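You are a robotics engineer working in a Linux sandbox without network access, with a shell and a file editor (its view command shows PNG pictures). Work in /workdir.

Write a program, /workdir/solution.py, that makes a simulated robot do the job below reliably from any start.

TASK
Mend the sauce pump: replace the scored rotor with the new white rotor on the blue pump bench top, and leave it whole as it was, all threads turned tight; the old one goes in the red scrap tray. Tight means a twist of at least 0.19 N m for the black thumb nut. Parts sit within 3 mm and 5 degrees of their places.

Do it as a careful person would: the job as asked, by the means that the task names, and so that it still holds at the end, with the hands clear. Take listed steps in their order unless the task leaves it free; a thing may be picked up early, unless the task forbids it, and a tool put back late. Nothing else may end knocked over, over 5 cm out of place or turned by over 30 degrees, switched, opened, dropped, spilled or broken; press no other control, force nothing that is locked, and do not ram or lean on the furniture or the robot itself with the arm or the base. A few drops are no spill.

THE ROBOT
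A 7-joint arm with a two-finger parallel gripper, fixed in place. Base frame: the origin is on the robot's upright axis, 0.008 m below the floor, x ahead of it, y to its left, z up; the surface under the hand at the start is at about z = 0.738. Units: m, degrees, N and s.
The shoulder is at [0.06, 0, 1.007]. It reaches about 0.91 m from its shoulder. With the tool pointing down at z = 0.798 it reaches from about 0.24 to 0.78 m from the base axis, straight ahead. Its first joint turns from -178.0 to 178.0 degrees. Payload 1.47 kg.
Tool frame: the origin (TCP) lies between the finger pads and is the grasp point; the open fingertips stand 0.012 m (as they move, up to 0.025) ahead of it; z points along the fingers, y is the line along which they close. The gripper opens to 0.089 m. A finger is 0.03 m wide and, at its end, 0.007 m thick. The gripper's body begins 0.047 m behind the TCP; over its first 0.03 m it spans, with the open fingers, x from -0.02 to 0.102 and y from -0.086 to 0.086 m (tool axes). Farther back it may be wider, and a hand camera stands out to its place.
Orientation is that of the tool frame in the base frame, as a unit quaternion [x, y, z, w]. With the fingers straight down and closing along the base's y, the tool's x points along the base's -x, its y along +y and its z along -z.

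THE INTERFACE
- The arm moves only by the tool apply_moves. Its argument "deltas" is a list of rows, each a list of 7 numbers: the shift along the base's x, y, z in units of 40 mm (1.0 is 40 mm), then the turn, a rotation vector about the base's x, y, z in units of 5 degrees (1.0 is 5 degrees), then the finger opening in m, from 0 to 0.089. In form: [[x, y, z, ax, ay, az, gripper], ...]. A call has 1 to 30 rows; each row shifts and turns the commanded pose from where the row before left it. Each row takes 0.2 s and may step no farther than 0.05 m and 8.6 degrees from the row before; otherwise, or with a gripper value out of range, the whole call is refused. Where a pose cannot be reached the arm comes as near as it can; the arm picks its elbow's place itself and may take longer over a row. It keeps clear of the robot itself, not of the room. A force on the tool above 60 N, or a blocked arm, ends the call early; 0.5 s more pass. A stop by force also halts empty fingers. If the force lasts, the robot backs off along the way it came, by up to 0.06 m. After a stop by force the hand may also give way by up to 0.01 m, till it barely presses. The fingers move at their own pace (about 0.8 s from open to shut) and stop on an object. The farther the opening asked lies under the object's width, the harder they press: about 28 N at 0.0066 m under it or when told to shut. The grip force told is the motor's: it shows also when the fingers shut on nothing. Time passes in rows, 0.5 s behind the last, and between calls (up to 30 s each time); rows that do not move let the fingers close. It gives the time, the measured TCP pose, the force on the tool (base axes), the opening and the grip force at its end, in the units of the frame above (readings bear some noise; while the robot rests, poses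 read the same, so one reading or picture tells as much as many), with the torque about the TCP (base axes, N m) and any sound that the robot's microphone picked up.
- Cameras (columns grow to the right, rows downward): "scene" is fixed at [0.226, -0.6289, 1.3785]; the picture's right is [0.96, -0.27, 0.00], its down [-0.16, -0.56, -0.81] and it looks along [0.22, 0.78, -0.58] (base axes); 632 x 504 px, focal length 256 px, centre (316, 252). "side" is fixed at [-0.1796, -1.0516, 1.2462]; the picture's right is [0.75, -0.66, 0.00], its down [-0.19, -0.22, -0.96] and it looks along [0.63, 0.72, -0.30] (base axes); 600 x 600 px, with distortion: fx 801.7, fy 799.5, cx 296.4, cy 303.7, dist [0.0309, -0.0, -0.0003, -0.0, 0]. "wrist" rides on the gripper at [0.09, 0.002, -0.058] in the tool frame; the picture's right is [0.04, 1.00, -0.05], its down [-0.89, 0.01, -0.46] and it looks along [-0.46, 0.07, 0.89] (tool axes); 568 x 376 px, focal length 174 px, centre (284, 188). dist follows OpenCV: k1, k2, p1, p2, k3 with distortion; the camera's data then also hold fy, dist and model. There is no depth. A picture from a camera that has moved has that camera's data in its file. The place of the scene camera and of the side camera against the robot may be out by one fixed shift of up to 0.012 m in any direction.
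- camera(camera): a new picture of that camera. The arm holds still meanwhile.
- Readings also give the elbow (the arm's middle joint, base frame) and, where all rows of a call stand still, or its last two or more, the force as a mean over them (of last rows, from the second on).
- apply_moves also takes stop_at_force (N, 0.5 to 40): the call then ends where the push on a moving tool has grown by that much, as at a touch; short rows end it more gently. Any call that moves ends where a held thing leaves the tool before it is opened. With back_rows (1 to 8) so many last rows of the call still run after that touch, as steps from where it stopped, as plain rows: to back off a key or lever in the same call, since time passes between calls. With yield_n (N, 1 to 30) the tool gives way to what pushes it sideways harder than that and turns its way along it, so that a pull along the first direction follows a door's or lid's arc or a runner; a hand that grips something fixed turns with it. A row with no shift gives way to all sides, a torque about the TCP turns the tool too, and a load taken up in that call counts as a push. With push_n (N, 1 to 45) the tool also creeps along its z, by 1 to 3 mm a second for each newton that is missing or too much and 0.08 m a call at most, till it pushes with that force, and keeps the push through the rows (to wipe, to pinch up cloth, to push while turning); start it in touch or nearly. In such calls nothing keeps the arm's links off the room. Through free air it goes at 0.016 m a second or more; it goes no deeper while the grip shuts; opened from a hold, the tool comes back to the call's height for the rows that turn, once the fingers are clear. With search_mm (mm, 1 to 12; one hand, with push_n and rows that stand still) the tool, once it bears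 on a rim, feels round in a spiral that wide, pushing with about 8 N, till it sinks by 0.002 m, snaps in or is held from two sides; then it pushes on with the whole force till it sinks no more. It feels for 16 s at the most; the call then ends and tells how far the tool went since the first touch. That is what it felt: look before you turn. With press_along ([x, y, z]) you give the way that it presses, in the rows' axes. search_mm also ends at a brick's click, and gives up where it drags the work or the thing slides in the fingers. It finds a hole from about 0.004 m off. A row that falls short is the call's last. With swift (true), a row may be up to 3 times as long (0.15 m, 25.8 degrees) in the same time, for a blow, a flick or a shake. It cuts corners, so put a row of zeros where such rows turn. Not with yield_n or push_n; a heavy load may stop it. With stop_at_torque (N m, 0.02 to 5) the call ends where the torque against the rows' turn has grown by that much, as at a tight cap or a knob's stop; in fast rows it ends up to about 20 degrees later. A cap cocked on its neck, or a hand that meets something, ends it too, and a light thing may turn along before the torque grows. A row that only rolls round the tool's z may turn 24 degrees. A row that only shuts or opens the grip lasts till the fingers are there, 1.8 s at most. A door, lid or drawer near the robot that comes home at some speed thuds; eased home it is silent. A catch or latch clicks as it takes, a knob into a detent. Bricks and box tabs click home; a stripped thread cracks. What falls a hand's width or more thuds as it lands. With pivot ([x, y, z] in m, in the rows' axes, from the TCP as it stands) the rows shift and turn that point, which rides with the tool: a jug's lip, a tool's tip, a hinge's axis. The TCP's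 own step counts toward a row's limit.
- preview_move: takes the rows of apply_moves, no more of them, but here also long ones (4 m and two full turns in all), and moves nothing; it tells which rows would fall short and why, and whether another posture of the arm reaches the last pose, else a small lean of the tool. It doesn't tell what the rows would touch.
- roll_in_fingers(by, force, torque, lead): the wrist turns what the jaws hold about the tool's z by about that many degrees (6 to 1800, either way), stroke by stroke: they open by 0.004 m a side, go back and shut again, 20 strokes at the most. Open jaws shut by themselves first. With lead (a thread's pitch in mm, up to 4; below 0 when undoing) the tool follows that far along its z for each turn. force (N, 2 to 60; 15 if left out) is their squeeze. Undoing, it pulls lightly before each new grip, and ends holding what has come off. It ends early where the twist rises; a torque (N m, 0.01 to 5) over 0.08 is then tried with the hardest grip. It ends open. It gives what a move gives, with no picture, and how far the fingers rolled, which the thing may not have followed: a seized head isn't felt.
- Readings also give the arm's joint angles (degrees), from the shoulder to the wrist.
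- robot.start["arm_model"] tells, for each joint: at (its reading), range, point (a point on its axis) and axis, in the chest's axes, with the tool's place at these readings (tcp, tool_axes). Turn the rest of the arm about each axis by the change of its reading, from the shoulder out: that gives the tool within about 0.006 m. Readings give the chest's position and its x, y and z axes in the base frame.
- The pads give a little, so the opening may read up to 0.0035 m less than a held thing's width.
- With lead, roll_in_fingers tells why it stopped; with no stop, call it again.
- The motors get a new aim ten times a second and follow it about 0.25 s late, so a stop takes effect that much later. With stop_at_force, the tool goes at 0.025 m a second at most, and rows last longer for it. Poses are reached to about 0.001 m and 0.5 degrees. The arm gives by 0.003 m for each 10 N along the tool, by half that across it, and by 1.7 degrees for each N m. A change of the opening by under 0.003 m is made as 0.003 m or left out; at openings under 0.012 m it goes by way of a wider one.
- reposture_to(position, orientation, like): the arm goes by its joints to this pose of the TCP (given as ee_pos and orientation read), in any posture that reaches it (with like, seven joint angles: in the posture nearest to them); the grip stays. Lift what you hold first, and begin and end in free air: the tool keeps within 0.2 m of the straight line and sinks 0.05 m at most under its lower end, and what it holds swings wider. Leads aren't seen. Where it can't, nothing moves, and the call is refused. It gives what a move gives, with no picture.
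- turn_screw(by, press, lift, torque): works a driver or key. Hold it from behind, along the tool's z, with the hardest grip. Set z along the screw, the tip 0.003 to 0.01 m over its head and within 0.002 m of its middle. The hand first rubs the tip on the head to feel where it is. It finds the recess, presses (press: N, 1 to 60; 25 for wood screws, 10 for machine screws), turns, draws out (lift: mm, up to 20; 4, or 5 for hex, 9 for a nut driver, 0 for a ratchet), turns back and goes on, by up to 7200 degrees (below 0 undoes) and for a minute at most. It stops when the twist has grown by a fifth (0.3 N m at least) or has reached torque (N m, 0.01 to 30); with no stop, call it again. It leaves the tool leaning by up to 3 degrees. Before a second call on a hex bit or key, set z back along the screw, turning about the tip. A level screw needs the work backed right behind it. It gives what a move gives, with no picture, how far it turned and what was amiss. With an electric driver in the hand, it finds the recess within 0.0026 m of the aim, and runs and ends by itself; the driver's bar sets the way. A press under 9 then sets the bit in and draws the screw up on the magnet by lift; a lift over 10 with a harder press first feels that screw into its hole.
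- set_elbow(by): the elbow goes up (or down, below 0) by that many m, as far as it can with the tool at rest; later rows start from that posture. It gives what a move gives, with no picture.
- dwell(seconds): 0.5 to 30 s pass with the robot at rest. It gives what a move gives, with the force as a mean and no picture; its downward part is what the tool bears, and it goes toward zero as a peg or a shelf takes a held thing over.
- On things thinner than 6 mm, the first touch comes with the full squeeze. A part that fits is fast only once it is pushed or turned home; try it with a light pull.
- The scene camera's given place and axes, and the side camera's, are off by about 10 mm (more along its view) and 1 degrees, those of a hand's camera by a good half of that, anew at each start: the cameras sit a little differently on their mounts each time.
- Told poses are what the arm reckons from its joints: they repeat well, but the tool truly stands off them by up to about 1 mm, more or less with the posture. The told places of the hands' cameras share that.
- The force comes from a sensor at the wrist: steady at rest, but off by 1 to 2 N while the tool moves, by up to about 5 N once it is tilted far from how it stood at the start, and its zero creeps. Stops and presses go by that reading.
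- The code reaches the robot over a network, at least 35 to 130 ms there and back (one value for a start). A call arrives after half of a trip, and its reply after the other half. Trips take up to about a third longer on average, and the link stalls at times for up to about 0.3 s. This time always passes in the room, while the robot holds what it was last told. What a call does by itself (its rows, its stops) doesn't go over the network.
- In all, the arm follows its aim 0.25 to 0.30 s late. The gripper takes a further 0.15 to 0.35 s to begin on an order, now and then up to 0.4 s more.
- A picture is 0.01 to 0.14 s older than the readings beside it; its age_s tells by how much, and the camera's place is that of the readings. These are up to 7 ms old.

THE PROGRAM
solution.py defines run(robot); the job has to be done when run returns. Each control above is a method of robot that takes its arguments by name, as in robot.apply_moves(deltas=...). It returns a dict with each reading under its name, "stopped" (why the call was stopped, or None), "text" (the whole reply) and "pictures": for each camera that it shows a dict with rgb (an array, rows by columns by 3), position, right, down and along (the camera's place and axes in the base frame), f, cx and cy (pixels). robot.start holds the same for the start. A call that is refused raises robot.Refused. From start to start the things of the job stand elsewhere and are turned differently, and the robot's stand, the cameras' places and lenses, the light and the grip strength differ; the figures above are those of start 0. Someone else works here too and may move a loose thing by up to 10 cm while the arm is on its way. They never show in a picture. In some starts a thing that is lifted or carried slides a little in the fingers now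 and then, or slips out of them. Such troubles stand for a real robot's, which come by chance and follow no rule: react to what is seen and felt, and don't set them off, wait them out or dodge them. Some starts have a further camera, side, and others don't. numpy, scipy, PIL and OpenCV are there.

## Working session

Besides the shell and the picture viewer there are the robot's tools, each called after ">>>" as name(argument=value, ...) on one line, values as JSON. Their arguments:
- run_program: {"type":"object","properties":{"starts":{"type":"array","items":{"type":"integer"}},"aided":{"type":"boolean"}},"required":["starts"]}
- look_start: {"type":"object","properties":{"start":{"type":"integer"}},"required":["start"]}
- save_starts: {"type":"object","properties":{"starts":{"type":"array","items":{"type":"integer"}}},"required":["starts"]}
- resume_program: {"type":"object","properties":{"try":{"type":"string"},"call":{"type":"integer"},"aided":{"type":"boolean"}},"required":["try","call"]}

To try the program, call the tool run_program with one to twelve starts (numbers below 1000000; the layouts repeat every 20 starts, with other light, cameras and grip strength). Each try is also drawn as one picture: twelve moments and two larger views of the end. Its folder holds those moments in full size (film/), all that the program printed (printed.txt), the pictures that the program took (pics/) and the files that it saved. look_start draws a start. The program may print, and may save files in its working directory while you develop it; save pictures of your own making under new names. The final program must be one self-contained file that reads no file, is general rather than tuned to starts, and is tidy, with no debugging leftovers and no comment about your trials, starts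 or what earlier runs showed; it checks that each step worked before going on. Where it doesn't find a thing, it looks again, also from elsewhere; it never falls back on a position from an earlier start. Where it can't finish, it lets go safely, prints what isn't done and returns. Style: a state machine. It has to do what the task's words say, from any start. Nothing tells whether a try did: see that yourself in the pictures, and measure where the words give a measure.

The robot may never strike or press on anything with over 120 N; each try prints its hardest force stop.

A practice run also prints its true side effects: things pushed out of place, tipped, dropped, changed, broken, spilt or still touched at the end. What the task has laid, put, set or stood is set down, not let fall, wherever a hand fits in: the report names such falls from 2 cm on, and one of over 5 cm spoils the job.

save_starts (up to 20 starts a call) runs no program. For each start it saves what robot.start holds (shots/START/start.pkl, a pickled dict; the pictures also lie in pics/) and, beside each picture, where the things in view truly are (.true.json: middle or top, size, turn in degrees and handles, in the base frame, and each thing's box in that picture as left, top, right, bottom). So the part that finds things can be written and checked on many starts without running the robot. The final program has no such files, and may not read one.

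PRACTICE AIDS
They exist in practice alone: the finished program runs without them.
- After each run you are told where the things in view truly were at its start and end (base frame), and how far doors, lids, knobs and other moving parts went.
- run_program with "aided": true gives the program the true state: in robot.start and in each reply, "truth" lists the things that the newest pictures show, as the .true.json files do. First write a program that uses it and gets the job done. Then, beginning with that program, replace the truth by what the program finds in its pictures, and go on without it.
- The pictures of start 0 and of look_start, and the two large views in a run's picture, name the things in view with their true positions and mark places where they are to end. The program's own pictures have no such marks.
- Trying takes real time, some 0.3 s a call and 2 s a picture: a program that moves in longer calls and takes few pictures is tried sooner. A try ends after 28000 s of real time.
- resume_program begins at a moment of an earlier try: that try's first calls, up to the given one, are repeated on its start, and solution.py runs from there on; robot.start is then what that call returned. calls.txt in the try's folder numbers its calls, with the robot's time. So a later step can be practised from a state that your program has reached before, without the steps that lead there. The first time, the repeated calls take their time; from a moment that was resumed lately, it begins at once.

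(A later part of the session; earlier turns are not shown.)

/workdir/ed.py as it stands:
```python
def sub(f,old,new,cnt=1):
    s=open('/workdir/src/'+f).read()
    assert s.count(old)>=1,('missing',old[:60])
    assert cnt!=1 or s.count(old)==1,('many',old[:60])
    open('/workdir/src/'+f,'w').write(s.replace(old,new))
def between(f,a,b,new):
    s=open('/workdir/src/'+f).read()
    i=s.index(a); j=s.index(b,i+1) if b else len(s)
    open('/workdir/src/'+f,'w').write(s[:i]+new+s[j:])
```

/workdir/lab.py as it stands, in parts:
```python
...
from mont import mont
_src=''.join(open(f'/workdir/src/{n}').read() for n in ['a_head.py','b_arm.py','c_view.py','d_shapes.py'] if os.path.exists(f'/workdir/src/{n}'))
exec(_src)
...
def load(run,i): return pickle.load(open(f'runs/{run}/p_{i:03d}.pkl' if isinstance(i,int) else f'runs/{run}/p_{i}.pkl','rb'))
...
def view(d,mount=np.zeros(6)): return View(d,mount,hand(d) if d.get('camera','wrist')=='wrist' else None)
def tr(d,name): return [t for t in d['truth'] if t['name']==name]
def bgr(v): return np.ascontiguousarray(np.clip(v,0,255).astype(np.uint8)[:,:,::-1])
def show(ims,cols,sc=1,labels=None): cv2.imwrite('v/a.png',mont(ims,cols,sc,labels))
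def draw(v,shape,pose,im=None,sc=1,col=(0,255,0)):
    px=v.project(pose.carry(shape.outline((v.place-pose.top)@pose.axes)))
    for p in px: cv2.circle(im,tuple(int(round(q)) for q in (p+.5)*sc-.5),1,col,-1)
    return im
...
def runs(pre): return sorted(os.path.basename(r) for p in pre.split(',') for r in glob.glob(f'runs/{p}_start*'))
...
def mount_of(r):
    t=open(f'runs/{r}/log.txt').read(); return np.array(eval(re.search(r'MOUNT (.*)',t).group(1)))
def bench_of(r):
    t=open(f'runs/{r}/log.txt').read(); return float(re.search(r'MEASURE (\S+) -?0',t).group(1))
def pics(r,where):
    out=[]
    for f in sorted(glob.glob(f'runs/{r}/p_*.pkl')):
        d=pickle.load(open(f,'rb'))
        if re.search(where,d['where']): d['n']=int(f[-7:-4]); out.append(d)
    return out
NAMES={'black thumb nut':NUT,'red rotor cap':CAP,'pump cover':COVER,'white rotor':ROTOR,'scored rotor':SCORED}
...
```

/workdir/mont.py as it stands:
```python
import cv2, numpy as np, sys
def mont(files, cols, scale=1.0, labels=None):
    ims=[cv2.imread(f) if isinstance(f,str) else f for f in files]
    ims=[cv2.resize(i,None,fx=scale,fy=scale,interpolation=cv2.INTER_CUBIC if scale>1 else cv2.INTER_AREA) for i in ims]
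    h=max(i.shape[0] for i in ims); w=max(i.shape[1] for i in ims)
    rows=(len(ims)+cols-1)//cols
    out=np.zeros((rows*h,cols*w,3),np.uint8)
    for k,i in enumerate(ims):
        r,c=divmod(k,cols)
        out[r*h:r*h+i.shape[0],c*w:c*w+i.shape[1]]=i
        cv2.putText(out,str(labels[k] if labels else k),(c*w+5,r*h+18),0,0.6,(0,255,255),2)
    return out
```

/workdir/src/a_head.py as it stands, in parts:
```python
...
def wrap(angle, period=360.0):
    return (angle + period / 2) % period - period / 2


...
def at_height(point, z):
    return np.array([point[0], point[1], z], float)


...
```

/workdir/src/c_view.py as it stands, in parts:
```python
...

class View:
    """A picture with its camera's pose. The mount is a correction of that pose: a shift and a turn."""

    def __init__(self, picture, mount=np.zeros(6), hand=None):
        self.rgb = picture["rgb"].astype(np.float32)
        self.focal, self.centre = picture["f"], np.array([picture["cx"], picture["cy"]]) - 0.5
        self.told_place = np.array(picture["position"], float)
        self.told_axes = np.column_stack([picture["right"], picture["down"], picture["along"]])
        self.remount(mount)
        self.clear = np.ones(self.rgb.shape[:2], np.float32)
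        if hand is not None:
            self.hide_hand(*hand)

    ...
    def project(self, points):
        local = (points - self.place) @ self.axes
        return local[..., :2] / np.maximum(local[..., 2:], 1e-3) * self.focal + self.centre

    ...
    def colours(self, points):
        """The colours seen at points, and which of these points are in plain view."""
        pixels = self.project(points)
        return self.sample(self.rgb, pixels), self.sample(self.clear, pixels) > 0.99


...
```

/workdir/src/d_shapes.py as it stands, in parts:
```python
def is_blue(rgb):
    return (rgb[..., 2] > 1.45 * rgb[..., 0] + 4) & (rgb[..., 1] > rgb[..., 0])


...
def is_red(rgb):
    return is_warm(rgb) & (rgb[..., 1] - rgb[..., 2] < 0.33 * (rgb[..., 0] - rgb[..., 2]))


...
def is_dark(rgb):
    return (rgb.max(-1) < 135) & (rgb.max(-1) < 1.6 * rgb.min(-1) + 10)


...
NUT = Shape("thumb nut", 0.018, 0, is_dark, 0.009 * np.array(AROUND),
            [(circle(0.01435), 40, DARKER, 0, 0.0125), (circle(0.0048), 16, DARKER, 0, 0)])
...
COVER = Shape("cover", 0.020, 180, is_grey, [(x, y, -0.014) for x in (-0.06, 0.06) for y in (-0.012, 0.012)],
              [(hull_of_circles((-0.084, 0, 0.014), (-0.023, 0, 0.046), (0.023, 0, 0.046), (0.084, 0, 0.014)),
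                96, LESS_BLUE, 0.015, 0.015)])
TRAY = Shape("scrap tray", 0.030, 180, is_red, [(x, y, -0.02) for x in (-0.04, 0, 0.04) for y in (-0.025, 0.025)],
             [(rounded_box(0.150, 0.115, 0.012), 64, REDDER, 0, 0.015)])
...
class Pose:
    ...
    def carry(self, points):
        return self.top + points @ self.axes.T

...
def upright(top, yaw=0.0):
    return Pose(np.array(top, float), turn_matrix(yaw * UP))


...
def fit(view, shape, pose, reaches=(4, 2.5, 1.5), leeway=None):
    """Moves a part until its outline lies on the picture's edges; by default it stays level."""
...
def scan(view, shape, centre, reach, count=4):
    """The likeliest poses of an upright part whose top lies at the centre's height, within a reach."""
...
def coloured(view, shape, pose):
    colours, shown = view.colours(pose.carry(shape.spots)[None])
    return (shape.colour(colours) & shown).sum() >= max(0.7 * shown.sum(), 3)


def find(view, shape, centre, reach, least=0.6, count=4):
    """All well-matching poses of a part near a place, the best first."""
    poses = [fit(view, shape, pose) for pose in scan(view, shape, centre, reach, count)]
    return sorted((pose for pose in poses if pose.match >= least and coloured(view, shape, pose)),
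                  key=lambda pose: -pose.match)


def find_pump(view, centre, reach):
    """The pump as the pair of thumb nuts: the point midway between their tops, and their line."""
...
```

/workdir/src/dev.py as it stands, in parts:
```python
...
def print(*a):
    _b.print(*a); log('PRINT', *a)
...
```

View /workdir/v/a.png

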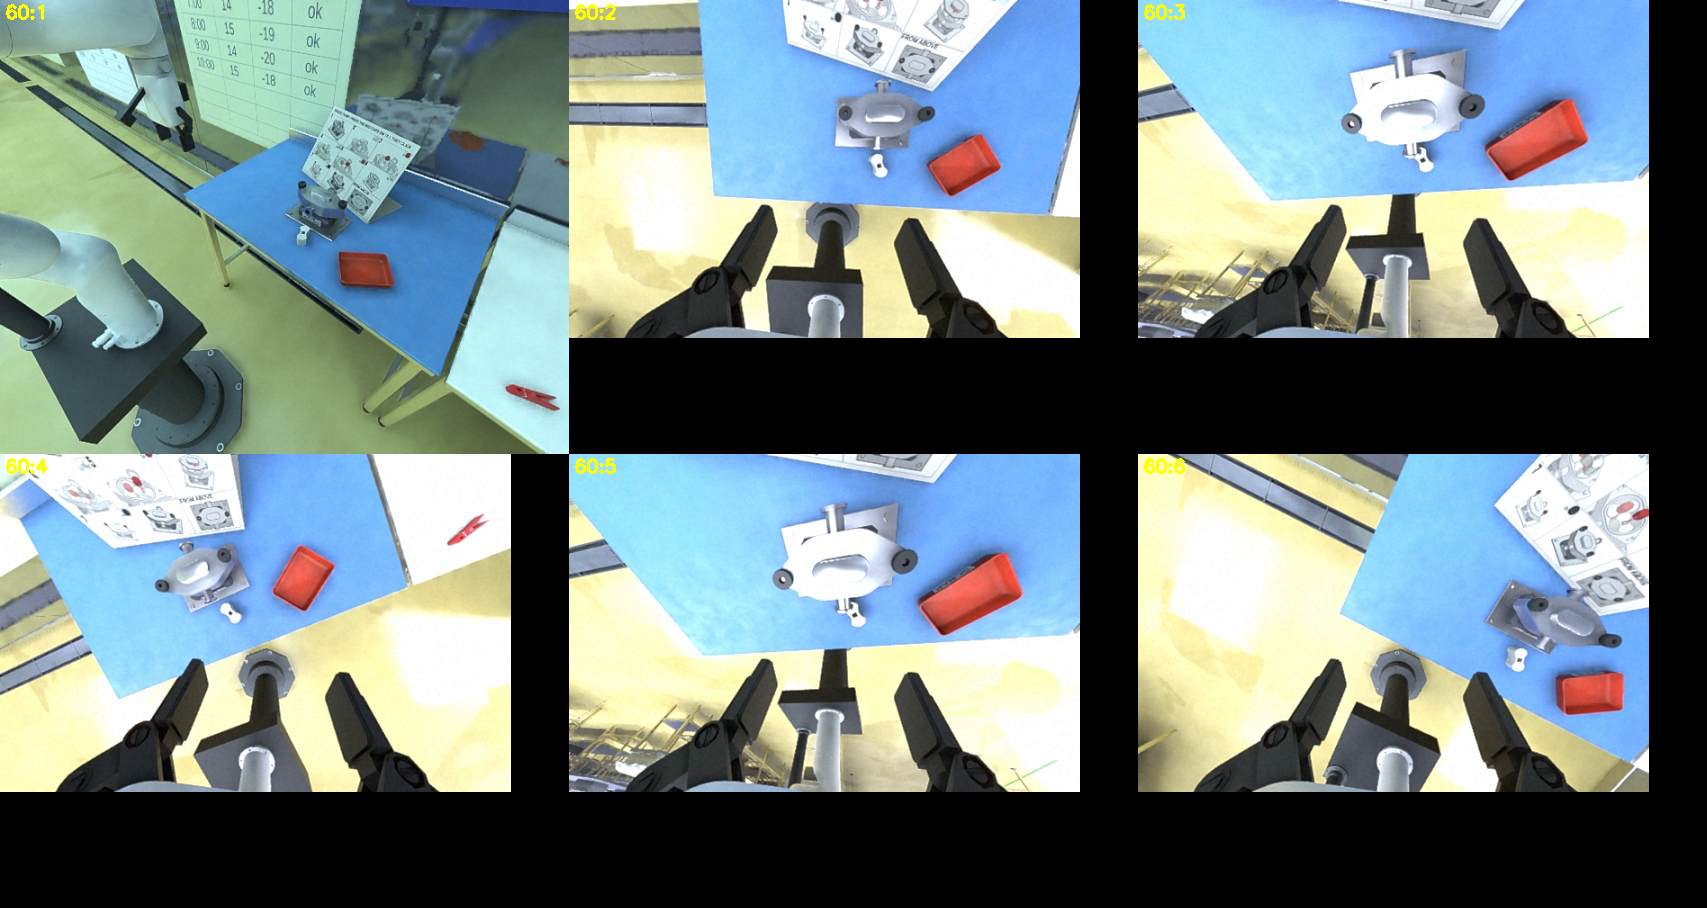

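```bash
cd /workdir; cat > t10.py <<'E'
from lab import *
for i in (3,5,7):
    d=load('018_start60',i); v=view(d)
    ts=tr(d,'black thumb nut'); c=np.mean([t['centre'] for t in ts],0)+[0,0,.009]
    print(i,c,find_pump(v,c,0.14))
    for q in scan(v,NUT,c,0.14,25):
        f=fit(v,NUT,q); print(f.top,round(q.match,2),round(f.match,2),coloured(v,NUT,f),v.colours(f.carry(NUT.spots)[None])[0][0].round(0)[::2].tolist())
E
python t10.py
```

```text
3 [ 0.6915 -0.149   0.858 ] None
[ 0.6843 -0.2343  0.858 ] 0.97 0.94 True [[82.0, 89.0, 99.0], [77.0, 85.0, 94.0], [82.0, 87.0, 98.0], [84.0, 89.0, 100.0]]
[ 0.6283 -0.263   0.858 ] 0.39 0.41 False [[66.0, 98.0, 146.0], [88.0, 117.0, 170.0], [193.0, 92.0, 84.0], [182.0, 88.0, 83.0]]
[ 0.6442 -0.1635  0.858 ] 0.38 0.33 False [[252.0, 252.0, 252.0], [255.0, 255.0, 255.0], [255.0, 255.0, 255.0], [86.0, 120.0, 178.0]]
[ 0.6931 -0.2195  0.858 ] 0.34 0.3 False [[139.0, 145.0, 162.0], [176.0, 184.0, 209.0], [53.0, 58.0, 66.0], [82.0, 89.0, 99.0]]
[ 0.6801 -0.2246  0.858 ] 0.23 0.31 False [[78.0, 87.0, 98.0], [172.0, 182.0, 203.0], [131.0, 164.0, 223.0], [35.0, 37.0, 44.0]]
[ 0.7035 -0.076   0.858 ] 0.13 0.13 False [[249.0, 255.0, 255.0], [124.0, 130.0, 143.0], [129.0, 137.0, 150.0], [239.0, 246.0, 253.0]]
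[ 0.6958 -0.2334  0.858 ] 0.12 0.19 False [[104.0, 154.0, 231.0], [56.0, 61.0, 68.0], [96.0, 100.0, 106.0], [66.0, 85.0, 117.0]]
5 [ 0.6915 -0.149   0.858 ] None
[ 0.6844 -0.2343  0.858 ] 0.98 0.94 True [[85.0, 90.0, 101.0], [83.0, 90.0, 102.0], [83.0, 89.0, 102.0], [83.0, 89.0, 101.0]]
[ 0.6293 -0.2622  0.858 ] 0.36 0.31 False [[74.0, 107.0, 160.0], [91.0, 122.0, 176.0], [184.0, 95.0, 90.0], [199.0, 97.0, 94.0]]
[ 0.7037 -0.082   0.858 ] 0.35 0.26 False [[254.0, 255.0, 255.0], [134.0, 140.0, 152.0], [52.0, 56.0, 67.0], [255.0, 255.0, 254.0]]
[ 0.6916 -0.2217  0.858 ] 0.32 0.27 False [[125.0, 135.0, 149.0], [163.0, 175.0, 197.0], [87.0, 93.0, 103.0], [86.0, 93.0, 103.0]]
[ 0.6798 -0.2249  0.858 ] 0.25 0.25 False [[83.0, 90.0, 101.0], [176.0, 187.0, 210.0], [135.0, 180.0, 245.0], [49.0, 52.0, 58.0]]
[ 0.645  -0.1598  0.858 ] 0.14 0.32 False [[255.0, 254.0, 254.0], [141.0, 147.0, 165.0], [76.0, 82.0, 91.0], [77.0, 105.0, 145.0]]
[ 0.6956 -0.2344  0.858 ] 0.14 0.19 False [[113.0, 163.0, 244.0], [68.0, 73.0, 83.0], [63.0, 66.0, 73.0], [77.0, 107.0, 154.0]]
[ 0.637  -0.2787  0.858 ] 0.11 0.32 False [[72.0, 96.0, 136.0], [57.0, 46.0, 64.0], [233.0, 114.0, 105.0], [235.0, 117.0, 108.0]]
7 [ 0.6915 -0.149   0.858 ] None
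[ 0.6844 -0.2346  0.858 ] 0.97 0.94 True [[83.0, 88.0, 100.0], [83.0, 90.0, 102.0], [82.0, 88.0, 97.0], [80.0, 85.0, 96.0]]
[ 0.6258 -0.2619  0.858 ] 0.37 0.28 False [[73.0, 104.0, 153.0], [95.0, 137.0, 198.0], [210.0, 106.0, 99.0], [183.0, 93.0, 88.0]]
[ 0.6914 -0.2221  0.858 ] 0.3 0.29 False [[132.0, 139.0, 155.0], [165.0, 176.0, 196.0], [82.0, 88.0, 100.0], [78.0, 87.0, 99.0]]
[ 0.6782 -0.2266  0.858 ] 0.22 0.23 False [[86.0, 93.0, 105.0], [170.0, 183.0, 203.0], [122.0, 180.0, 253.0], [82.0, 89.0, 96.0]]
```

```bash
cd /workdir; cat > t11.py <<'E'
from lab import *
from collections import defaultdict
for r in runs('015,016,017,018'):
    acc=defaultdict(list); bl=[]
    for f in sorted(glob.glob(f'runs/{r}/p_*.pkl')):
        d=pickle.load(open(f,'rb'))
        if d.get('camera','wrist')!='wrist' or not d.get('truth'): continue
        try: m=mount_of(r)
        except: m=np.zeros(6)
        v=view(d,m)
        b=is_blue(v.rgb)&(v.clear>0)
        if b.sum()<3000: continue
        B=np.median(v.rgb[b],0); bl.append(B)
        for t in d['truth']:
            if t['name']=='black thumb nut':
                e=upright(np.array(t['centre'])+[0,0,.009]); px=v.project(e.top)
                if not(20<px[0]<548 and 20<px[1]<356): continue
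                q=fit(v,NUT,e)
                if q.match>.6:
                    c,s=v.colours(q.carry(NUT.spots)[None])
                    if s.all(): c=np.median(c[0],0); acc['nut'].append([c.max(),c.max()/B[2],c.max()/B[1],c[0]/B[0]])
    a=np.array(acc['nut']); bl=np.array(bl)
    print(r,len(a),'bench',bl.min(0),bl.max(0),'nut max',a.max(0).round(2) if len(a) else '')
E
python t11.py
```

```text
015_start41 10 bench [ 75. 109. 138.] [ 84. 119. 149.] nut max [92.94  0.65  0.82  1.15]Traceback (most recent call last):
  File "/workdir/t11.py", line 23, in <module>
    print(r,len(a),'bench',bl.min(0),bl.max(0),'nut max',a.max(0).round(2) if len(a) else '')
                           ~~~~~~^^^
    return umr_minimum(a, axis, None, out, keepdims, initial, where)
ValueError: zero-size array to reduction operation minimum which has no identity
```

```bash
cd /workdir; sed -i 's/^    a=np.array(acc/    if not bl: continue\n    a=np.array(acc/' t11.py; python t11.py
```

```text
015_start41 10 bench [ 75. 109. 138.] [ 84. 119. 149.] nut max [92.94  0.65  0.82  1.15]
015_start46 13 bench [ 61.  92. 118.] [ 77. 112. 142.] nut max [90.98  0.69  0.87  1.24]
016_start40 11 bench [ 85. 125. 163.] [103. 148. 193.] nut max [123.14   0.67   0.89   1.18]
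016_start42 0 bench [ 59.  89. 129.] [ 67. 101. 144.] nut max 
016_start43 6 bench [ 72.  92. 128.] [ 79. 100. 139.] nut max [81.91  0.59  0.82  1.04]
016_start44 9 bench [ 58.  81. 104.] [ 74. 104. 134.] nut max [77.88  0.65  0.84  1.16]
016_start45 1 bench [ 79. 102. 152.] [ 94. 120. 176.] nut max [48.62  0.31  0.47  0.55]
016_start47 14 bench [ 63.  94. 123.] [ 72. 106. 137.] nut max [73.68  0.57  0.74  1.05]
016_start48 11 bench [ 54.  84. 111.] [ 63.  95. 125.] nut max [70.49  0.62  0.81  1.16]
016_start49 13 bench [ 62.  95. 126.] [ 79. 111. 145.] nut max [91.76  0.67  0.88  1.24]
016_start50 14 bench [ 52.  76. 115.] [ 66.  94. 141.] nut max [73.64  0.55  0.83  1.05]
016_start51 0 bench [ 66. 105. 138.] [ 77. 120. 157.] nut max 
016_start52 1 bench [ 65. 103. 130.] [ 73. 115. 145.] nut max [51.3   0.38  0.48  0.71]
016_start53 3 bench [ 77. 108. 145.] [ 92. 127. 168.] nut max [99.62  0.59  0.78  1.03]
017_start54 32 bench [ 58.  90. 109.] [ 80. 118. 142.] nut max [79.96  0.66  0.81  1.12]
018_start55 110 bench [57. 74. 93.] [ 82. 106. 133.] nut max [137.82   1.21   1.55   2.12]
018_start56 113 bench [ 47.  83. 104.] [ 70. 118. 146.] nut max [107.34   0.99   1.25   1.96]
018_start57 89 bench [44. 78. 98.] [ 67. 112. 138.] nut max [105.59   0.87   1.09   1.75]
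018_start58 78 bench [42. 63. 84.] [ 69. 101. 132.] nut max [113.82   1.03   1.37   1.81]
018_start59 123 bench [44. 71. 84.] [ 70. 110. 132.] nut max [79.29  0.64  0.77  1.14]
018_start60 42 bench [114. 178. 253.] [143. 213. 255.] nut max [156.38   0.61   0.75   0.94]
018_start61 61 bench [ 61.  86. 109.] [ 86. 119. 152.] nut max [106.23   0.79   1.01   1.4 ]
018_start62 97 bench [ 42.  72. 101.] [ 73. 127. 178.] nut max [118.14   1.01   1.42   1.93]
```

```bash
cd /workdir; for f in runs/018_*/log.txt; do grep -n -B5 -A1 "slipped" $f | cut -c1-250 | sed "s|^|$(echo $f | cut -c15-16) |"; done
```

```text
57 159-#142 t258 jaws<close_on<grip_in_pump<lift_cover [521.9 448.8 863.9] F [-0.1  0.1  0.2] Tz -0.01 op 34.8/28 yaw -50.2 lean 0.2 J3 42 J7 -68  
57 160-#143 t259 shift<draw_out<lift_cover<work [522.5 448.7 886.9] F [-0.1 -0.1 -7.2] Tz 0.01 op 34.8/28 yaw -50.2 lean 0.2 J3 43 J7 -69 {'stop_at_force': 14} 
57 161-#144 t260 go<rise<draw_out<lift_cover [521.8 448.7 920.2] F [-0.5 -0.1 -7.8] Tz 0.01 op 34.8/28 yaw -50.2 lean 0.2 J3 44 J7 -70  
57 162-#145 t264 go<travel<set_down<park [353.9 578.7 920.6] F [ 0.9  0.2 -7.5] Tz 0.0 op 34.8/28 yaw -140.6 lean 0.2 J3 31 J7 34  
57 163-#146 t265 go<set_down<park<lift_cover [352.2 578.3 842.9] F [ 0.   0.  -0.3] Tz 0.0 op 0.0/19 yaw -140.4 lean 0.3 J3 29 J7 36  heard: thud | stopped in row 5: the held thing left the tool; the commanded pose is now the measured one
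57 164:PRINT Could not take the cover off: the cover slipped out of the fingers.
57 165-#147 PIC 17 look<work
```

```bash
cd /workdir; python - <<'E'
from ed import *
sub('c_view.py','''        self.rgb = picture["rgb"].astype(np.float32)
''','''        self.rgb = evened(picture["rgb"].astype(np.float32))
''')
sub('c_view.py','''class View:
''','''def evened(rgb):
    """Takes a picture's exposure, and half of its colour cast, out by the blue of the bench."""
    bench = rgb[(rgb[..., 2] > 1.3 * rgb[..., 0] + 4) & (rgb[..., 1] > rgb[..., 0])]
    if len(bench) < 3000:
        return rgb
    gain = np.array([65, 100, 135], np.float32) / np.maximum(np.median(bench, axis=0), 1)
    return rgb * np.sqrt(gain * gain[1])


class View:
''')
sub('d_shapes.py','rgb.max(-1) < 135','rgb.max(-1) < 150')
E
cat > t12.py <<'E'
from lab import *
from collections import defaultdict
def q(a): return np.percentile(a,[2,50,98]).round(2).tolist() if len(a) else None
for r in runs('017,018'):
    acc=defaultdict(list)
    try: m=mount_of(r)
    except: m=np.zeros(6)
    for f in sorted(glob.glob(f'runs/{r}/p_*.pkl')):
        d=pickle.load(open(f,'rb'))
        if d.get('camera','wrist')!='wrist' or not d.get('truth'): continue
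        v=view(d,m)
        for t in d['truth']:
            S=NAMES.get(t['name'],TRAY if t['name']=='red scrap tray' else None)
            if S in (None,COVER) or 'centre' not in t: continue
            e=upright(np.array(t['centre'])+[0,0,S.height/2],t.get('yaw',0)); px=v.project(e.top)
            if not(20<px[0]<548 and 20<px[1]<356): continue
            p=fit(v,S,e)
            if p.match>.6:
                c,s=v.colours(p.carry(S.spots)[None])
                if s.all(): acc[S.name].append(np.median(c[0],0))
    print(r)
    for k,c in acc.items():
        c=np.array(c); R,G,B=c.T
        if k in('thumb nut','white rotor'): print('  ',k,len(c),'max',q(c.max(1)),'B/R',q(B/R))
        else: print('  ',k,len(c),'warm',q(R/np.minimum(G,B)),'hue',q((G-B)/(R-B)))
E
python t12.py
```

```text
017_start54
   white rotor 12 max [157.53, 180.3, 201.43] B/R [1.09, 1.1, 1.12]
   thumb nut 32 max [27.83, 49.08, 80.71] B/R [1.12, 1.2, 1.33]
   scrap tray 10 warm [1.32, 4.63, 5.52] hue [-15.91, 0.16, 0.18]
   red cap 6 warm [1.5, 2.82, 4.16] hue [0.08, 0.16, 0.17]
   scored rotor 1 warm [1.85, 1.85, 1.85] hue [0.56, 0.56, 0.56]
018_start55
   white rotor 21 max [144.97, 204.9, 240.19] B/R [0.89, 0.91, 0.94]
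   thumb nut 111 max [28.57, 60.73, 125.07] B/R [0.95, 0.98, 1.05]
   scrap tray 21 warm [2.28, 5.76, 6.47] hue [-0.16, 0.05, 0.07]
   red cap 30 warm [1.85, 3.17, 6.54] hue [-0.16, -0.11, -0.08]
   scored rotor 17 warm [2.08, 2.38, 2.49] hue [0.37, 0.42, 0.43]
018_start56
   white rotor 25 max [130.51, 169.95, 214.57] B/R [0.84, 1.01, 1.03]
   thumb nut 112 max [24.85, 55.24, 106.13] B/R [1.07, 1.12, 1.24]
   scrap tray 25 warm [3.08, 4.18, 5.47] hue [0.05, 0.07, 0.12]
   red cap 31 warm [1.46, 3.06, 3.99] hue [-0.03, 0.06, 0.08]
   scored rotor 17 warm [1.97, 2.38, 2.54] hue [0.58, 0.65, 0.67]
018_start57
   white rotor 31 max [123.92, 171.25, 210.51] B/R [0.89, 0.96, 0.99]
   thumb nut 89 max [19.88, 48.58, 106.7] B/R [0.97, 1.04, 1.14]
   scrap tray 15 warm [2.29, 3.84, 4.65] hue [-0.14, -0.11, -0.08]
   red cap 28 warm [1.5, 3.58, 4.41] hue [-0.24, -0.05, -0.04]
   scored rotor 14 warm [1.69, 2.05, 2.19] hue [0.42, 0.46, 0.48]
018_start58
   white rotor 19 max [155.39, 205.7, 239.25] B/R [1.02, 1.04, 1.06]
   thumb nut 78 max [24.8, 64.31, 123.3] B/R [1.09, 1.13, 1.23]
   scrap tray 11 warm [2.72, 3.57, 3.84] hue [-0.12, -0.07, -0.06]
   red cap 15 warm [1.54, 2.45, 3.69] hue [-0.34, -0.17, -0.14]
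   scored rotor 4 warm [1.63, 2.01, 2.16] hue [0.44, 0.47, 0.48]
018_start59
   white rotor 66 max [141.45, 166.36, 181.68] B/R [0.97, 0.99, 1.01]
   thumb nut 123 max [28.75, 65.95, 75.83] B/R [1.02, 1.05, 1.11]
   scrap tray 7 warm [3.87, 6.11, 6.43] hue [0.16, 0.16, 0.18]
   red cap 19 warm [2.34, 2.52, 4.54] hue [-0.19, -0.18, -0.15]
   scored rotor 2 warm [2.03, 2.11, 2.18] hue [0.36, 0.38, 0.41]
018_start60
   white rotor 27 max [126.99, 131.67, 143.09] B/R [0.98, 1.04, 1.09]
   thumb nut 42 max [44.52, 52.32, 77.69] B/R [1.18, 1.26, 1.33]
   scrap tray 15 warm [2.39, 2.51, 3.12] hue [0.05, 0.08, 0.11]
018_start61
   white rotor 22 max [130.69, 171.34, 200.31] B/R [0.92, 0.94, 0.96]
   thumb nut 61 max [22.0, 51.07, 91.71] B/R [0.95, 1.01, 1.12]
   scrap tray 21 warm [2.53, 3.43, 5.48] hue [0.15, 0.17, 0.22]
   red cap 25 warm [1.86, 4.26, 5.97] hue [-0.23, -0.19, -0.16]
   scored rotor 15 warm [1.89, 2.32, 2.61] hue [0.38, 0.44, 0.46]
018_start62
   white rotor 76 max [163.66, 198.22, 257.45] B/R [1.04, 1.09, 1.13]
   thumb nut 98 max [41.2, 84.14, 108.93] B/R [1.15, 1.19, 1.29]
   scrap tray 8 warm [3.26, 4.79, 5.65] hue [0.08, 0.11, 0.12]
   red cap 47 warm [1.96, 2.28, 3.57] hue [-0.27, -0.23, -0.14]
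   scored rotor 21 warm [1.75, 1.96, 2.05] hue [0.56, 0.67, 0.68]
```

```bash
cd /workdir; python - <<'E'
from ed import *
sub('d_shapes.py','< 0.33 * (rgb','< 0.29 * (rgb')
sub('d_shapes.py','''[(x, y, -0.02) for x in (-0.04, 0, 0.04) for y in (-0.025, 0.025)],''','''[(x, y, -0.01) for x in (-0.055, 0, 0.055) for y in (-0.042, 0.042)],''')
E
cat > t13.py <<'E'
from lab import *
ims=[]
for r in runs('018'):
    try: m=mount_of(r)
    except: continue
    for d in pics(r,'find_tray<check')[:1]+pics(r,'find_tray<scrap')[:1]+pics(r,'see_hold<set_down<scrap'):
        v=view(d,m); t=tr(d,'scrap tray')[0]
        c=at_height(t['top'] if 'top' in t else t['centre'],bench_of(r)+.03)
        f=find(v,TRAY,c,0.3); e=upright(c,t['yaw']); g=fit(v,TRAY,e)
        print(r,d['n'],d['where'][:30],[(((x.top-c)*1e3).round(1).tolist(),round(wrap(x.yaw-t['yaw'],180),1),round(x.match,2)) for x in f],'fit',((g.top-c)*1e3).round(1),round(g.match,2))
        im=bgr(v.rgb); draw(v,TRAY,g,im); ims.append(im)
show(ims[:12],3)
E
python t13.py
```

```text
018_start55 22 look<look_down<find_tray<scrap [([-0.6, -0.5, 0.0], 0.5, 1.0)] fit [-0.6 -0.5  0. ] 1.0
018_start55 23 look<see_hold<set_down<scrap_o [] fit [-0.3  0.6  0. ] 0.94
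018_start56 60 look<look_down<find_tray<check [([-0.1, 0.8, 0.0], 0.3, 1.0)] fit [-0.1  0.8  0. ] 1.0
018_start56 22 look<look_down<find_tray<scrap [([-0.2, 0.9, 0.0], 0.3, 1.0)] fit [-0.2  0.9  0. ] 1.0
018_start56 23 look<see_hold<set_down<scrap_o [] fit [-1.   0.8  0. ] 0.93
018_start57 23 look<look_down<find_tray<scrap [([-0.2, -0.6, 0.0], -0.1, 0.98)] fit [-0.2 -0.6  0. ] 0.98
018_start57 24 look<see_hold<set_down<scrap_o [] fit [0.  0.5 0. ] 0.95
018_start58 55 look<look_down<find_tray<check [([-1.9, -0.6, 0.0], 0.5, 1.0)] fit [-1.9 -0.6  0. ] 1.0
018_start58 22 look<look_down<find_tray<scrap [([-2.2, -0.6, 0.0], 0.5, 1.0)] fit [-2.2 -0.6  0. ] 1.0
018_start58 23 look<see_hold<set_down<scrap_o [] fit [-3.  -1.9  0. ] 0.83
018_start59 22 look<look_down<find_tray<scrap [([-1.2, -0.0, 0.0], 0.3, 1.0)] fit [-1.2 -0.   0. ] 1.0
018_start59 23 look<see_hold<set_down<scrap_o [([-0.8, -0.5, 0.0], 0.4, 0.88)] fit [-0.8 -0.5  0. ] 0.88
018_start61 22 look<look_down<find_tray<scrap [([-0.0, -0.5, 0.0], 0.1, 1.0)] fit [-0.  -0.5  0. ] 1.0
018_start61 23 look<see_hold<set_down<scrap_o [] fit [-2.   0.2  0. ] 0.87
018_start62 22 look<look_down<find_tray<scrap [([-0.6, 0.4, 0.0], -0.0, 1.0)] fit [-0.6  0.3  0. ] 1.0
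018_start62 23 look<see_hold<set_down<scrap_o [([-0.1, 0.8, 0.0], 0.0, 0.94)] fit [-0.1  0.8  0. ] 0.94
```

View /workdir/v/a.png

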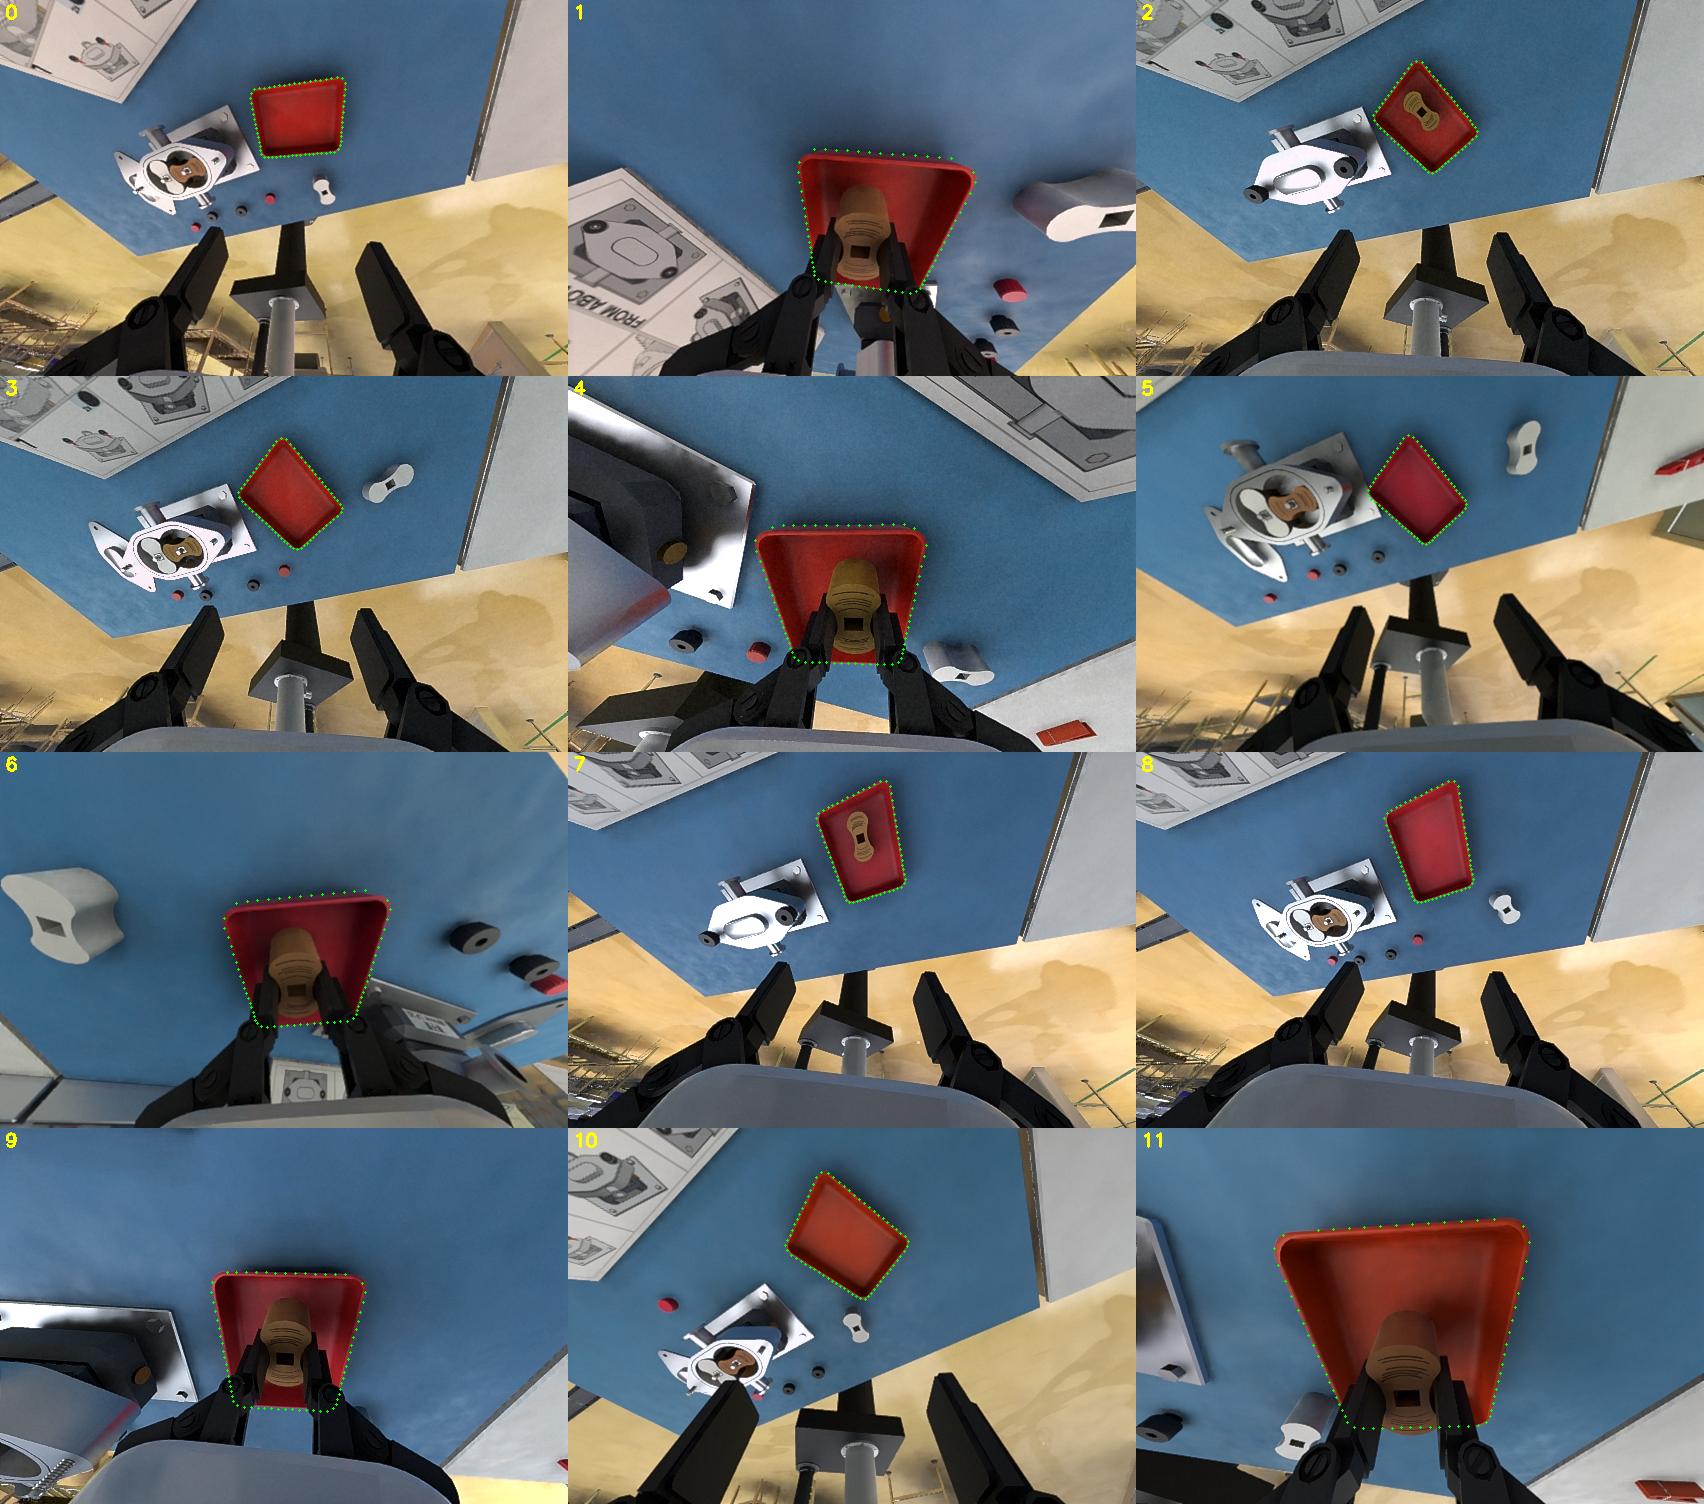

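```bash
cd /workdir; cp -r src src_v1; sed -n 43,75p runs/018_start58/log.txt | cut -c1-200; sed -n 257,345p runs/018_start58/log.txt | cut -c1-220 | grep -v "PIC " | sed -n '10,32p;70,90p'
```

```text
STATE UNSCREW
#34 t56 go<travel<unscrew<work [447.  525.4 911.9] F [-0.1  0.3  0.2] Tz 0.01 op 43.9/0 yaw 113.7 lean 0.2 J3 -12 J7 116  
#35 t57 go<unscrew<work [446.3 525.3 892.2] F [ 0.1  0.1 -0.3] Tz 0.0 op 43.9/0 yaw 113.7 lean 0.1 J3 -12 J7 116  
#36 PIC 13 look<unscrew<work
NUT [ 0.          0.         -0.26216268] 0.9693344664066649 [np.float64(0.8468413601349978), np.float64(0.8473989405751579)]
#37 t58 go<rise<travel<grip_in_pump [446.7 525.1 912.3] F [0.2 0.  0.3] Tz 0.0 op 43.9/0 yaw 113.7 lean 0.0 J3 -12 J7 116  
#38 t59 go<travel<grip_in_pump<unscrew [446.7 525.2 912.3] F [ 0.3 -0.1 -0.5] Tz 0.0 op 43.9/0 yaw 113.7 lean 0.0 J3 -12 J7 116  
#39 t60 go<grip_in_pump<unscrew<work [447.1 525.1 878.1] F [-0.1  0.1 -0.4] Tz 0.0 op 43.9/0 yaw 113.7 lean 0.0 J3 -12 J7 115  
#40 t62 shift<grip_in_pump<unscrew<work [446.8 525.3 856.1] F [ 0.3  0.1 -0.3] Tz 0.01 op 43.9/0 yaw 113.7 lean 0.1 J3 -12 J7 115 {'stop_at_force': 6} 
#41 t64 jaws<close_on<grip_in_pump<unscrew [446.8 525.3 856.2] F [ 0.2  0.  -0.1] Tz 0.0 op 29.5/27 yaw 113.7 lean 0.0 J3 -12 J7 115  
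#42 t67 unscrew<work [447.4 525.  856.8] F [ 0.7  0.9 -4.3] Tz 0.02 op 29.5/28 yaw -6.3 lean 0.2 J3 32 J7 -107  
#43 t68 go<unscrew<work [447.4 525.1 856.8] F [-1.3 -1.6 -1.6] Tz 0.01 op 29.5/28 yaw -6.4 lean 0.2 J3 32 J7 -107  
#44 t72 unscrew<work [446.8 525.3 857.4] F [-0.2  0.2  0. ] Tz 0.01 op 40.3/0 yaw 113.4 lean 0.1 J3 -12 J7 115  
#45 t72 go<unscrew<work [446.7 525.3 857.1] F [ 0.1  0.  -0.4] Tz 0.01 op 40.3/0 yaw 113.7 lean 0.1 J3 -12 J7 115  
#46 t74 jaws<close_on<unscrew<work [446.8 525.3 857.2] F [ 0.2  0.2 -0.2] Tz -0.01 op 29.5/28 yaw 113.7 lean 0.1 J3 -12 J7 115  
#47 t78 unscrew<work [447.1 525.  857.9] F [ 0.9  0.7 -4.2] Tz 0.01 op 29.5/28 yaw -6.4 lean 0.2 J3 32 J7 -107  
#48 t79 go<unscrew<work [447.1 525.  857.9] F [-1.  -1.5 -1.8] Tz 0.0 op 29.5/28 yaw -6.5 lean 0.2 J3 32 J7 -107  
#49 t82 unscrew<work [447.3 524.4 858.2] F [-0.1 -0.5 -0.6] Tz 0.0 op 40.3/0 yaw 113.5 lean 0.1 J3 -13 J7 115  
#50 t83 go<unscrew<work [447.  525.2 858. ] F [-0.1  0.  -0.3] Tz 0.0 op 40.3/0 yaw 113.8 lean 0.2 J3 -13 J7 115  
#51 t84 jaws<close_on<unscrew<work [447.  525.1 858.1] F [-0.1  0.  -0.2] Tz 0.0 op 29.5/28 yaw 113.8 lean 0.1 J3 -13 J7 115  
#52 t88 unscrew<work [447.  524.8 858.9] F [ 0.7  0.9 -4.3] Tz 0.02 op 29.5/27 yaw -6.3 lean 0.3 J3 32 J7 -108  
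#53 t89 go<unscrew<work [447.  524.8 858.8] F [ 1.6  0.6 -2.4] Tz 0.01 op 29.5/28 yaw -6.4 lean 0.2 J3 32 J7 -108  
#54 t92 unscrew<work [446.1 525.3 859.2] F [-0.1  0.1 -0.3] Tz 0.0 op 40.3/0 yaw 113.1 lean 0.2 J3 -11 J7 116  
#55 t93 go<unscrew<work [446.4 525.1 859.4] F [ 0.1  0.1 -0.1] Tz 0.01 op 40.3/0 yaw 113.3 lean 0.1 J3 -11 J7 116  
#56 t95 jaws<close_on<unscrew<work [446.8 525.4 859.4] F [ 0.6  0.4 -0.2] Tz 0.0 op 29.5/28 yaw 113.3 lean 0.1 J3 -11 J7 116  
#57 t99 unscrew<work [447.1 525.  860.3] F [ 1.   1.  -4.3] Tz 0.01 op 29.5/28 yaw -6.3 lean 0.0 J3 31 J7 -108  
#58 t99 go<unscrew<work [447.1 525.  860.2] F [ 2.   1.1 -2.5] Tz 0.01 op 29.5/28 yaw -6.3 lean 0.1 J3 31 J7 -108  
#59 t103 unscrew<work [446.7 524.8 860.1] F [0.8 0.1 0.1] Tz 0.0 op 40.3/0 yaw 113.6 lean 0.1 J3 -11 J7 116  
#60 t104 go<unscrew<work [446.6 524.8 860.4] F [-0.1  0.4 -0.1] Tz 0.0 op 40.3/0 yaw 113.8 lean 0.0 J3 -11 J7 115  
#61 t105 jaws<close_on<unscrew<work [446.9 524.9 860.5] F [ 0.4  0.3 -0.1] Tz 0.01 op 29.5/28 yaw 113.8 lean 0.0 J3 -11 J7 115  
#62 t109 unscrew<work [446.6 524.9 861.2] F [ 0.8  1.2 -4.2] Tz 0.01 op 29.5/28 yaw -6.4 lean 0.1 J3 31 J7 -108  
#63 t110 go<unscrew<work [446.6 525.  861.2] F [-0.4 -1.  -1.6] Tz 0.01 op 29.5/28 yaw -6.5 lean 0.1 J3 31 J7 -108  
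#64 t113 unscrew<work [446.4 525.  860.7] F [ 0.   0.1 -0.3] Tz 0.0 op 39.6/0 yaw 113.7 lean 0.4 J3 -11 J7 115  
#233 t438 go<travel<bring<fit_caps [491.4 484.5 912.4] F [ 0.6  0.2 -0.7] Tz 0.0 op 25.6/28 yaw -43.1 lean 0.1 J3 30 J7 -78  
#234 t440 go<bring<fit_caps<work [491.  482.6 879.7] F [ 0.2  0.1 -0.5] Tz 0.0 op 25.6/28 yaw -43.3 lean 0.2 J3 30 J7 -77  
HOLD red cap [ 0.  -0.  -0.3] 0.81
#236 t441 go<bring<fit_caps<work [490.5 483.2 868.8] F [ 0.1 -0.  -0.4] Tz -0.01 op 25.6/28 yaw -43.3 lean 0.2 J3 30 J7 -77  
#237 t442 go<bring<fit_caps<work [491.4 483.7 868.6] F [ 0.  -0.1 -0.5] Tz 0.0 op 25.6/28 yaw -43.3 lean 0.2 J3 30 J7 -77  
#238 t444 shift<lower<insert<fit_caps [491.2 483.7 851.4] F [ 0.  -0.3  0.5] Tz 0.0 op 25.6/28 yaw -43.3 lean 0.2 J3 29 J7 -77 {'stop_at_force': 4.0} stopped in row 8: the force on the tool changed by as much as was aske
INSERT red cap [0.21 0.23 0.9 ]
#239 t446 jaws<release<fit_caps<work [491.2 483.6 851.3] F [ 0.  -0.  -0.1] Tz 0.0 op 42.5/0 yaw -42.8 lean 0.1 J3 29 J7 -77  
#240 t447 go<fit_caps<work [491.3 482.8 874.7] F [ 0.3 -0.4  0. ] Tz -0.01 op 42.5/0 yaw -42.8 lean 0.1 J3 30 J7 -78  
#241 t449 jaws<fit_caps<work [490.8 483.6 874.1] F [ 0.2 -0.1 -0.3] Tz -0.01 op 0.0/22 yaw -42.8 lean 0.2 J3 30 J7 -77  
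#242 t451 shift<lower<fit_caps<work [491.2 483.6 863.6] F [-0.2 -0.1  0.3] Tz 0.01 op 0.0/22 yaw -42.8 lean 0.2 J3 29 J7 -77 {'stop_at_force': 3.0} stopped in row 7: the force on the tool changed by as much as was asked;
#243 t452 fit_caps<work [491.6 484.  863.2] F [-3.6 -4.  11.8] Tz 0.0 op 0.0/22 yaw -42.8 lean 0.3 J3 29 J7 -77 {'push_n': 14} 
#244 t454 fit_caps<work [491.5 484.1 863. ] F [-7.3 -8.4 21.9] Tz 0.0 op 0.0/22 yaw -42.8 lean 0.5 J3 29 J7 -77 {'push_n': 24} 
#245 t456 fit_caps<work [491.3 483.6 862.2] F [-10.5 -13.7  31.9] Tz 0.04 op 0.0/22 yaw -42.8 lean 0.5 J3 29 J7 -77 {'push_n': 34} heard: snap
#246 t457 go<fit_caps<work [491.2 483.4 862.2] F [-7.6 -9.6 25.3] Tz 0.03 op 0.0/22 yaw -42.8 lean 0.5 J3 29 J7 -77  
#247 t458 shift<lower<fit_caps<work [491.5 483.1 862.6] F [-1.7 -2.2  3.9] Tz -0.01 op 0.0/22 yaw -42.8 lean 0.2 J3 29 J7 -77 {'stop_at_force': 2.0} stopped in row 3: the force on the tool changed by as much as was asked
CAPHOME [ 0.31 -0.18  0.  ] snap
#248 t459 go<rise<fit_caps<work [490.1 483.  910.4] F [ 0.1 -0.2 -0.8] Tz -0.01 op 0.0/22 yaw -42.8 lean 0.2 J3 30 J7 -78  
STATE FIT_CAPS
#249 t460 lift_elbow<work [490.9 482.8 911.3] F [-0.1 -0.1 -0.5] Tz -0.01 op 0.0/22 yaw -42.8 lean 0.2 J3 21 J7 -82 {'by': 0.3} out of reach, approached as far as the arm can: row 1
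#250 t463 go<look_down<locate<pick_up [299.3 423.5 916.8] F [-0.1 -0.2 -0.2] Tz 0.0 op 88.9/0 yaw -119.5 lean 0.1 J3 17 J7 2  
#252 t466 go<travel<pick_up<bring [317.3 458.4 912.5] F [ 0.2 -0.1 -0.4] Tz -0.01 op 54.0/0 yaw -43.5 lean 0.3 J3 24 J7 -71  
#253 t468 go<pick_up<bring<fit_caps [316.7 458.1 808.9] F [ 0.1 -0.2 -0.5] Tz -0.01 op 54.0/0 yaw -43.7 lean 0.3 J3 19 J7 -67  
#292 t524 shift<lower<insert<fit_cover [508.3 467.9 856.6] F [ 0.4  0.3 -4.7] Tz 0.0 op 34.9/28 yaw 137.1 lean 0.3 J3 -6 J7 87 {'stop_at_force': 4.0} stopped in row 9: the force on the tool changed by as much as was aske
INSERT cover [ 0.13  0.56 -0.1 ]
#293 t526 jaws<release<leave_seated<fit_cover [508.2 467.8 856.6] F [-0.  -0.2 -1.2] Tz 0.0 op 53.6/0 yaw 137.1 lean 0.1 J3 -6 J7 87  
#294 t527 go<rise<leave_seated<fit_cover [507.9 467.  912.1] F [ 0.   0.  -0.8] Tz 0.0 op 53.6/0 yaw 137.1 lean 0.1 J3 -7 J7 87  
STATE SCREW_ON
```

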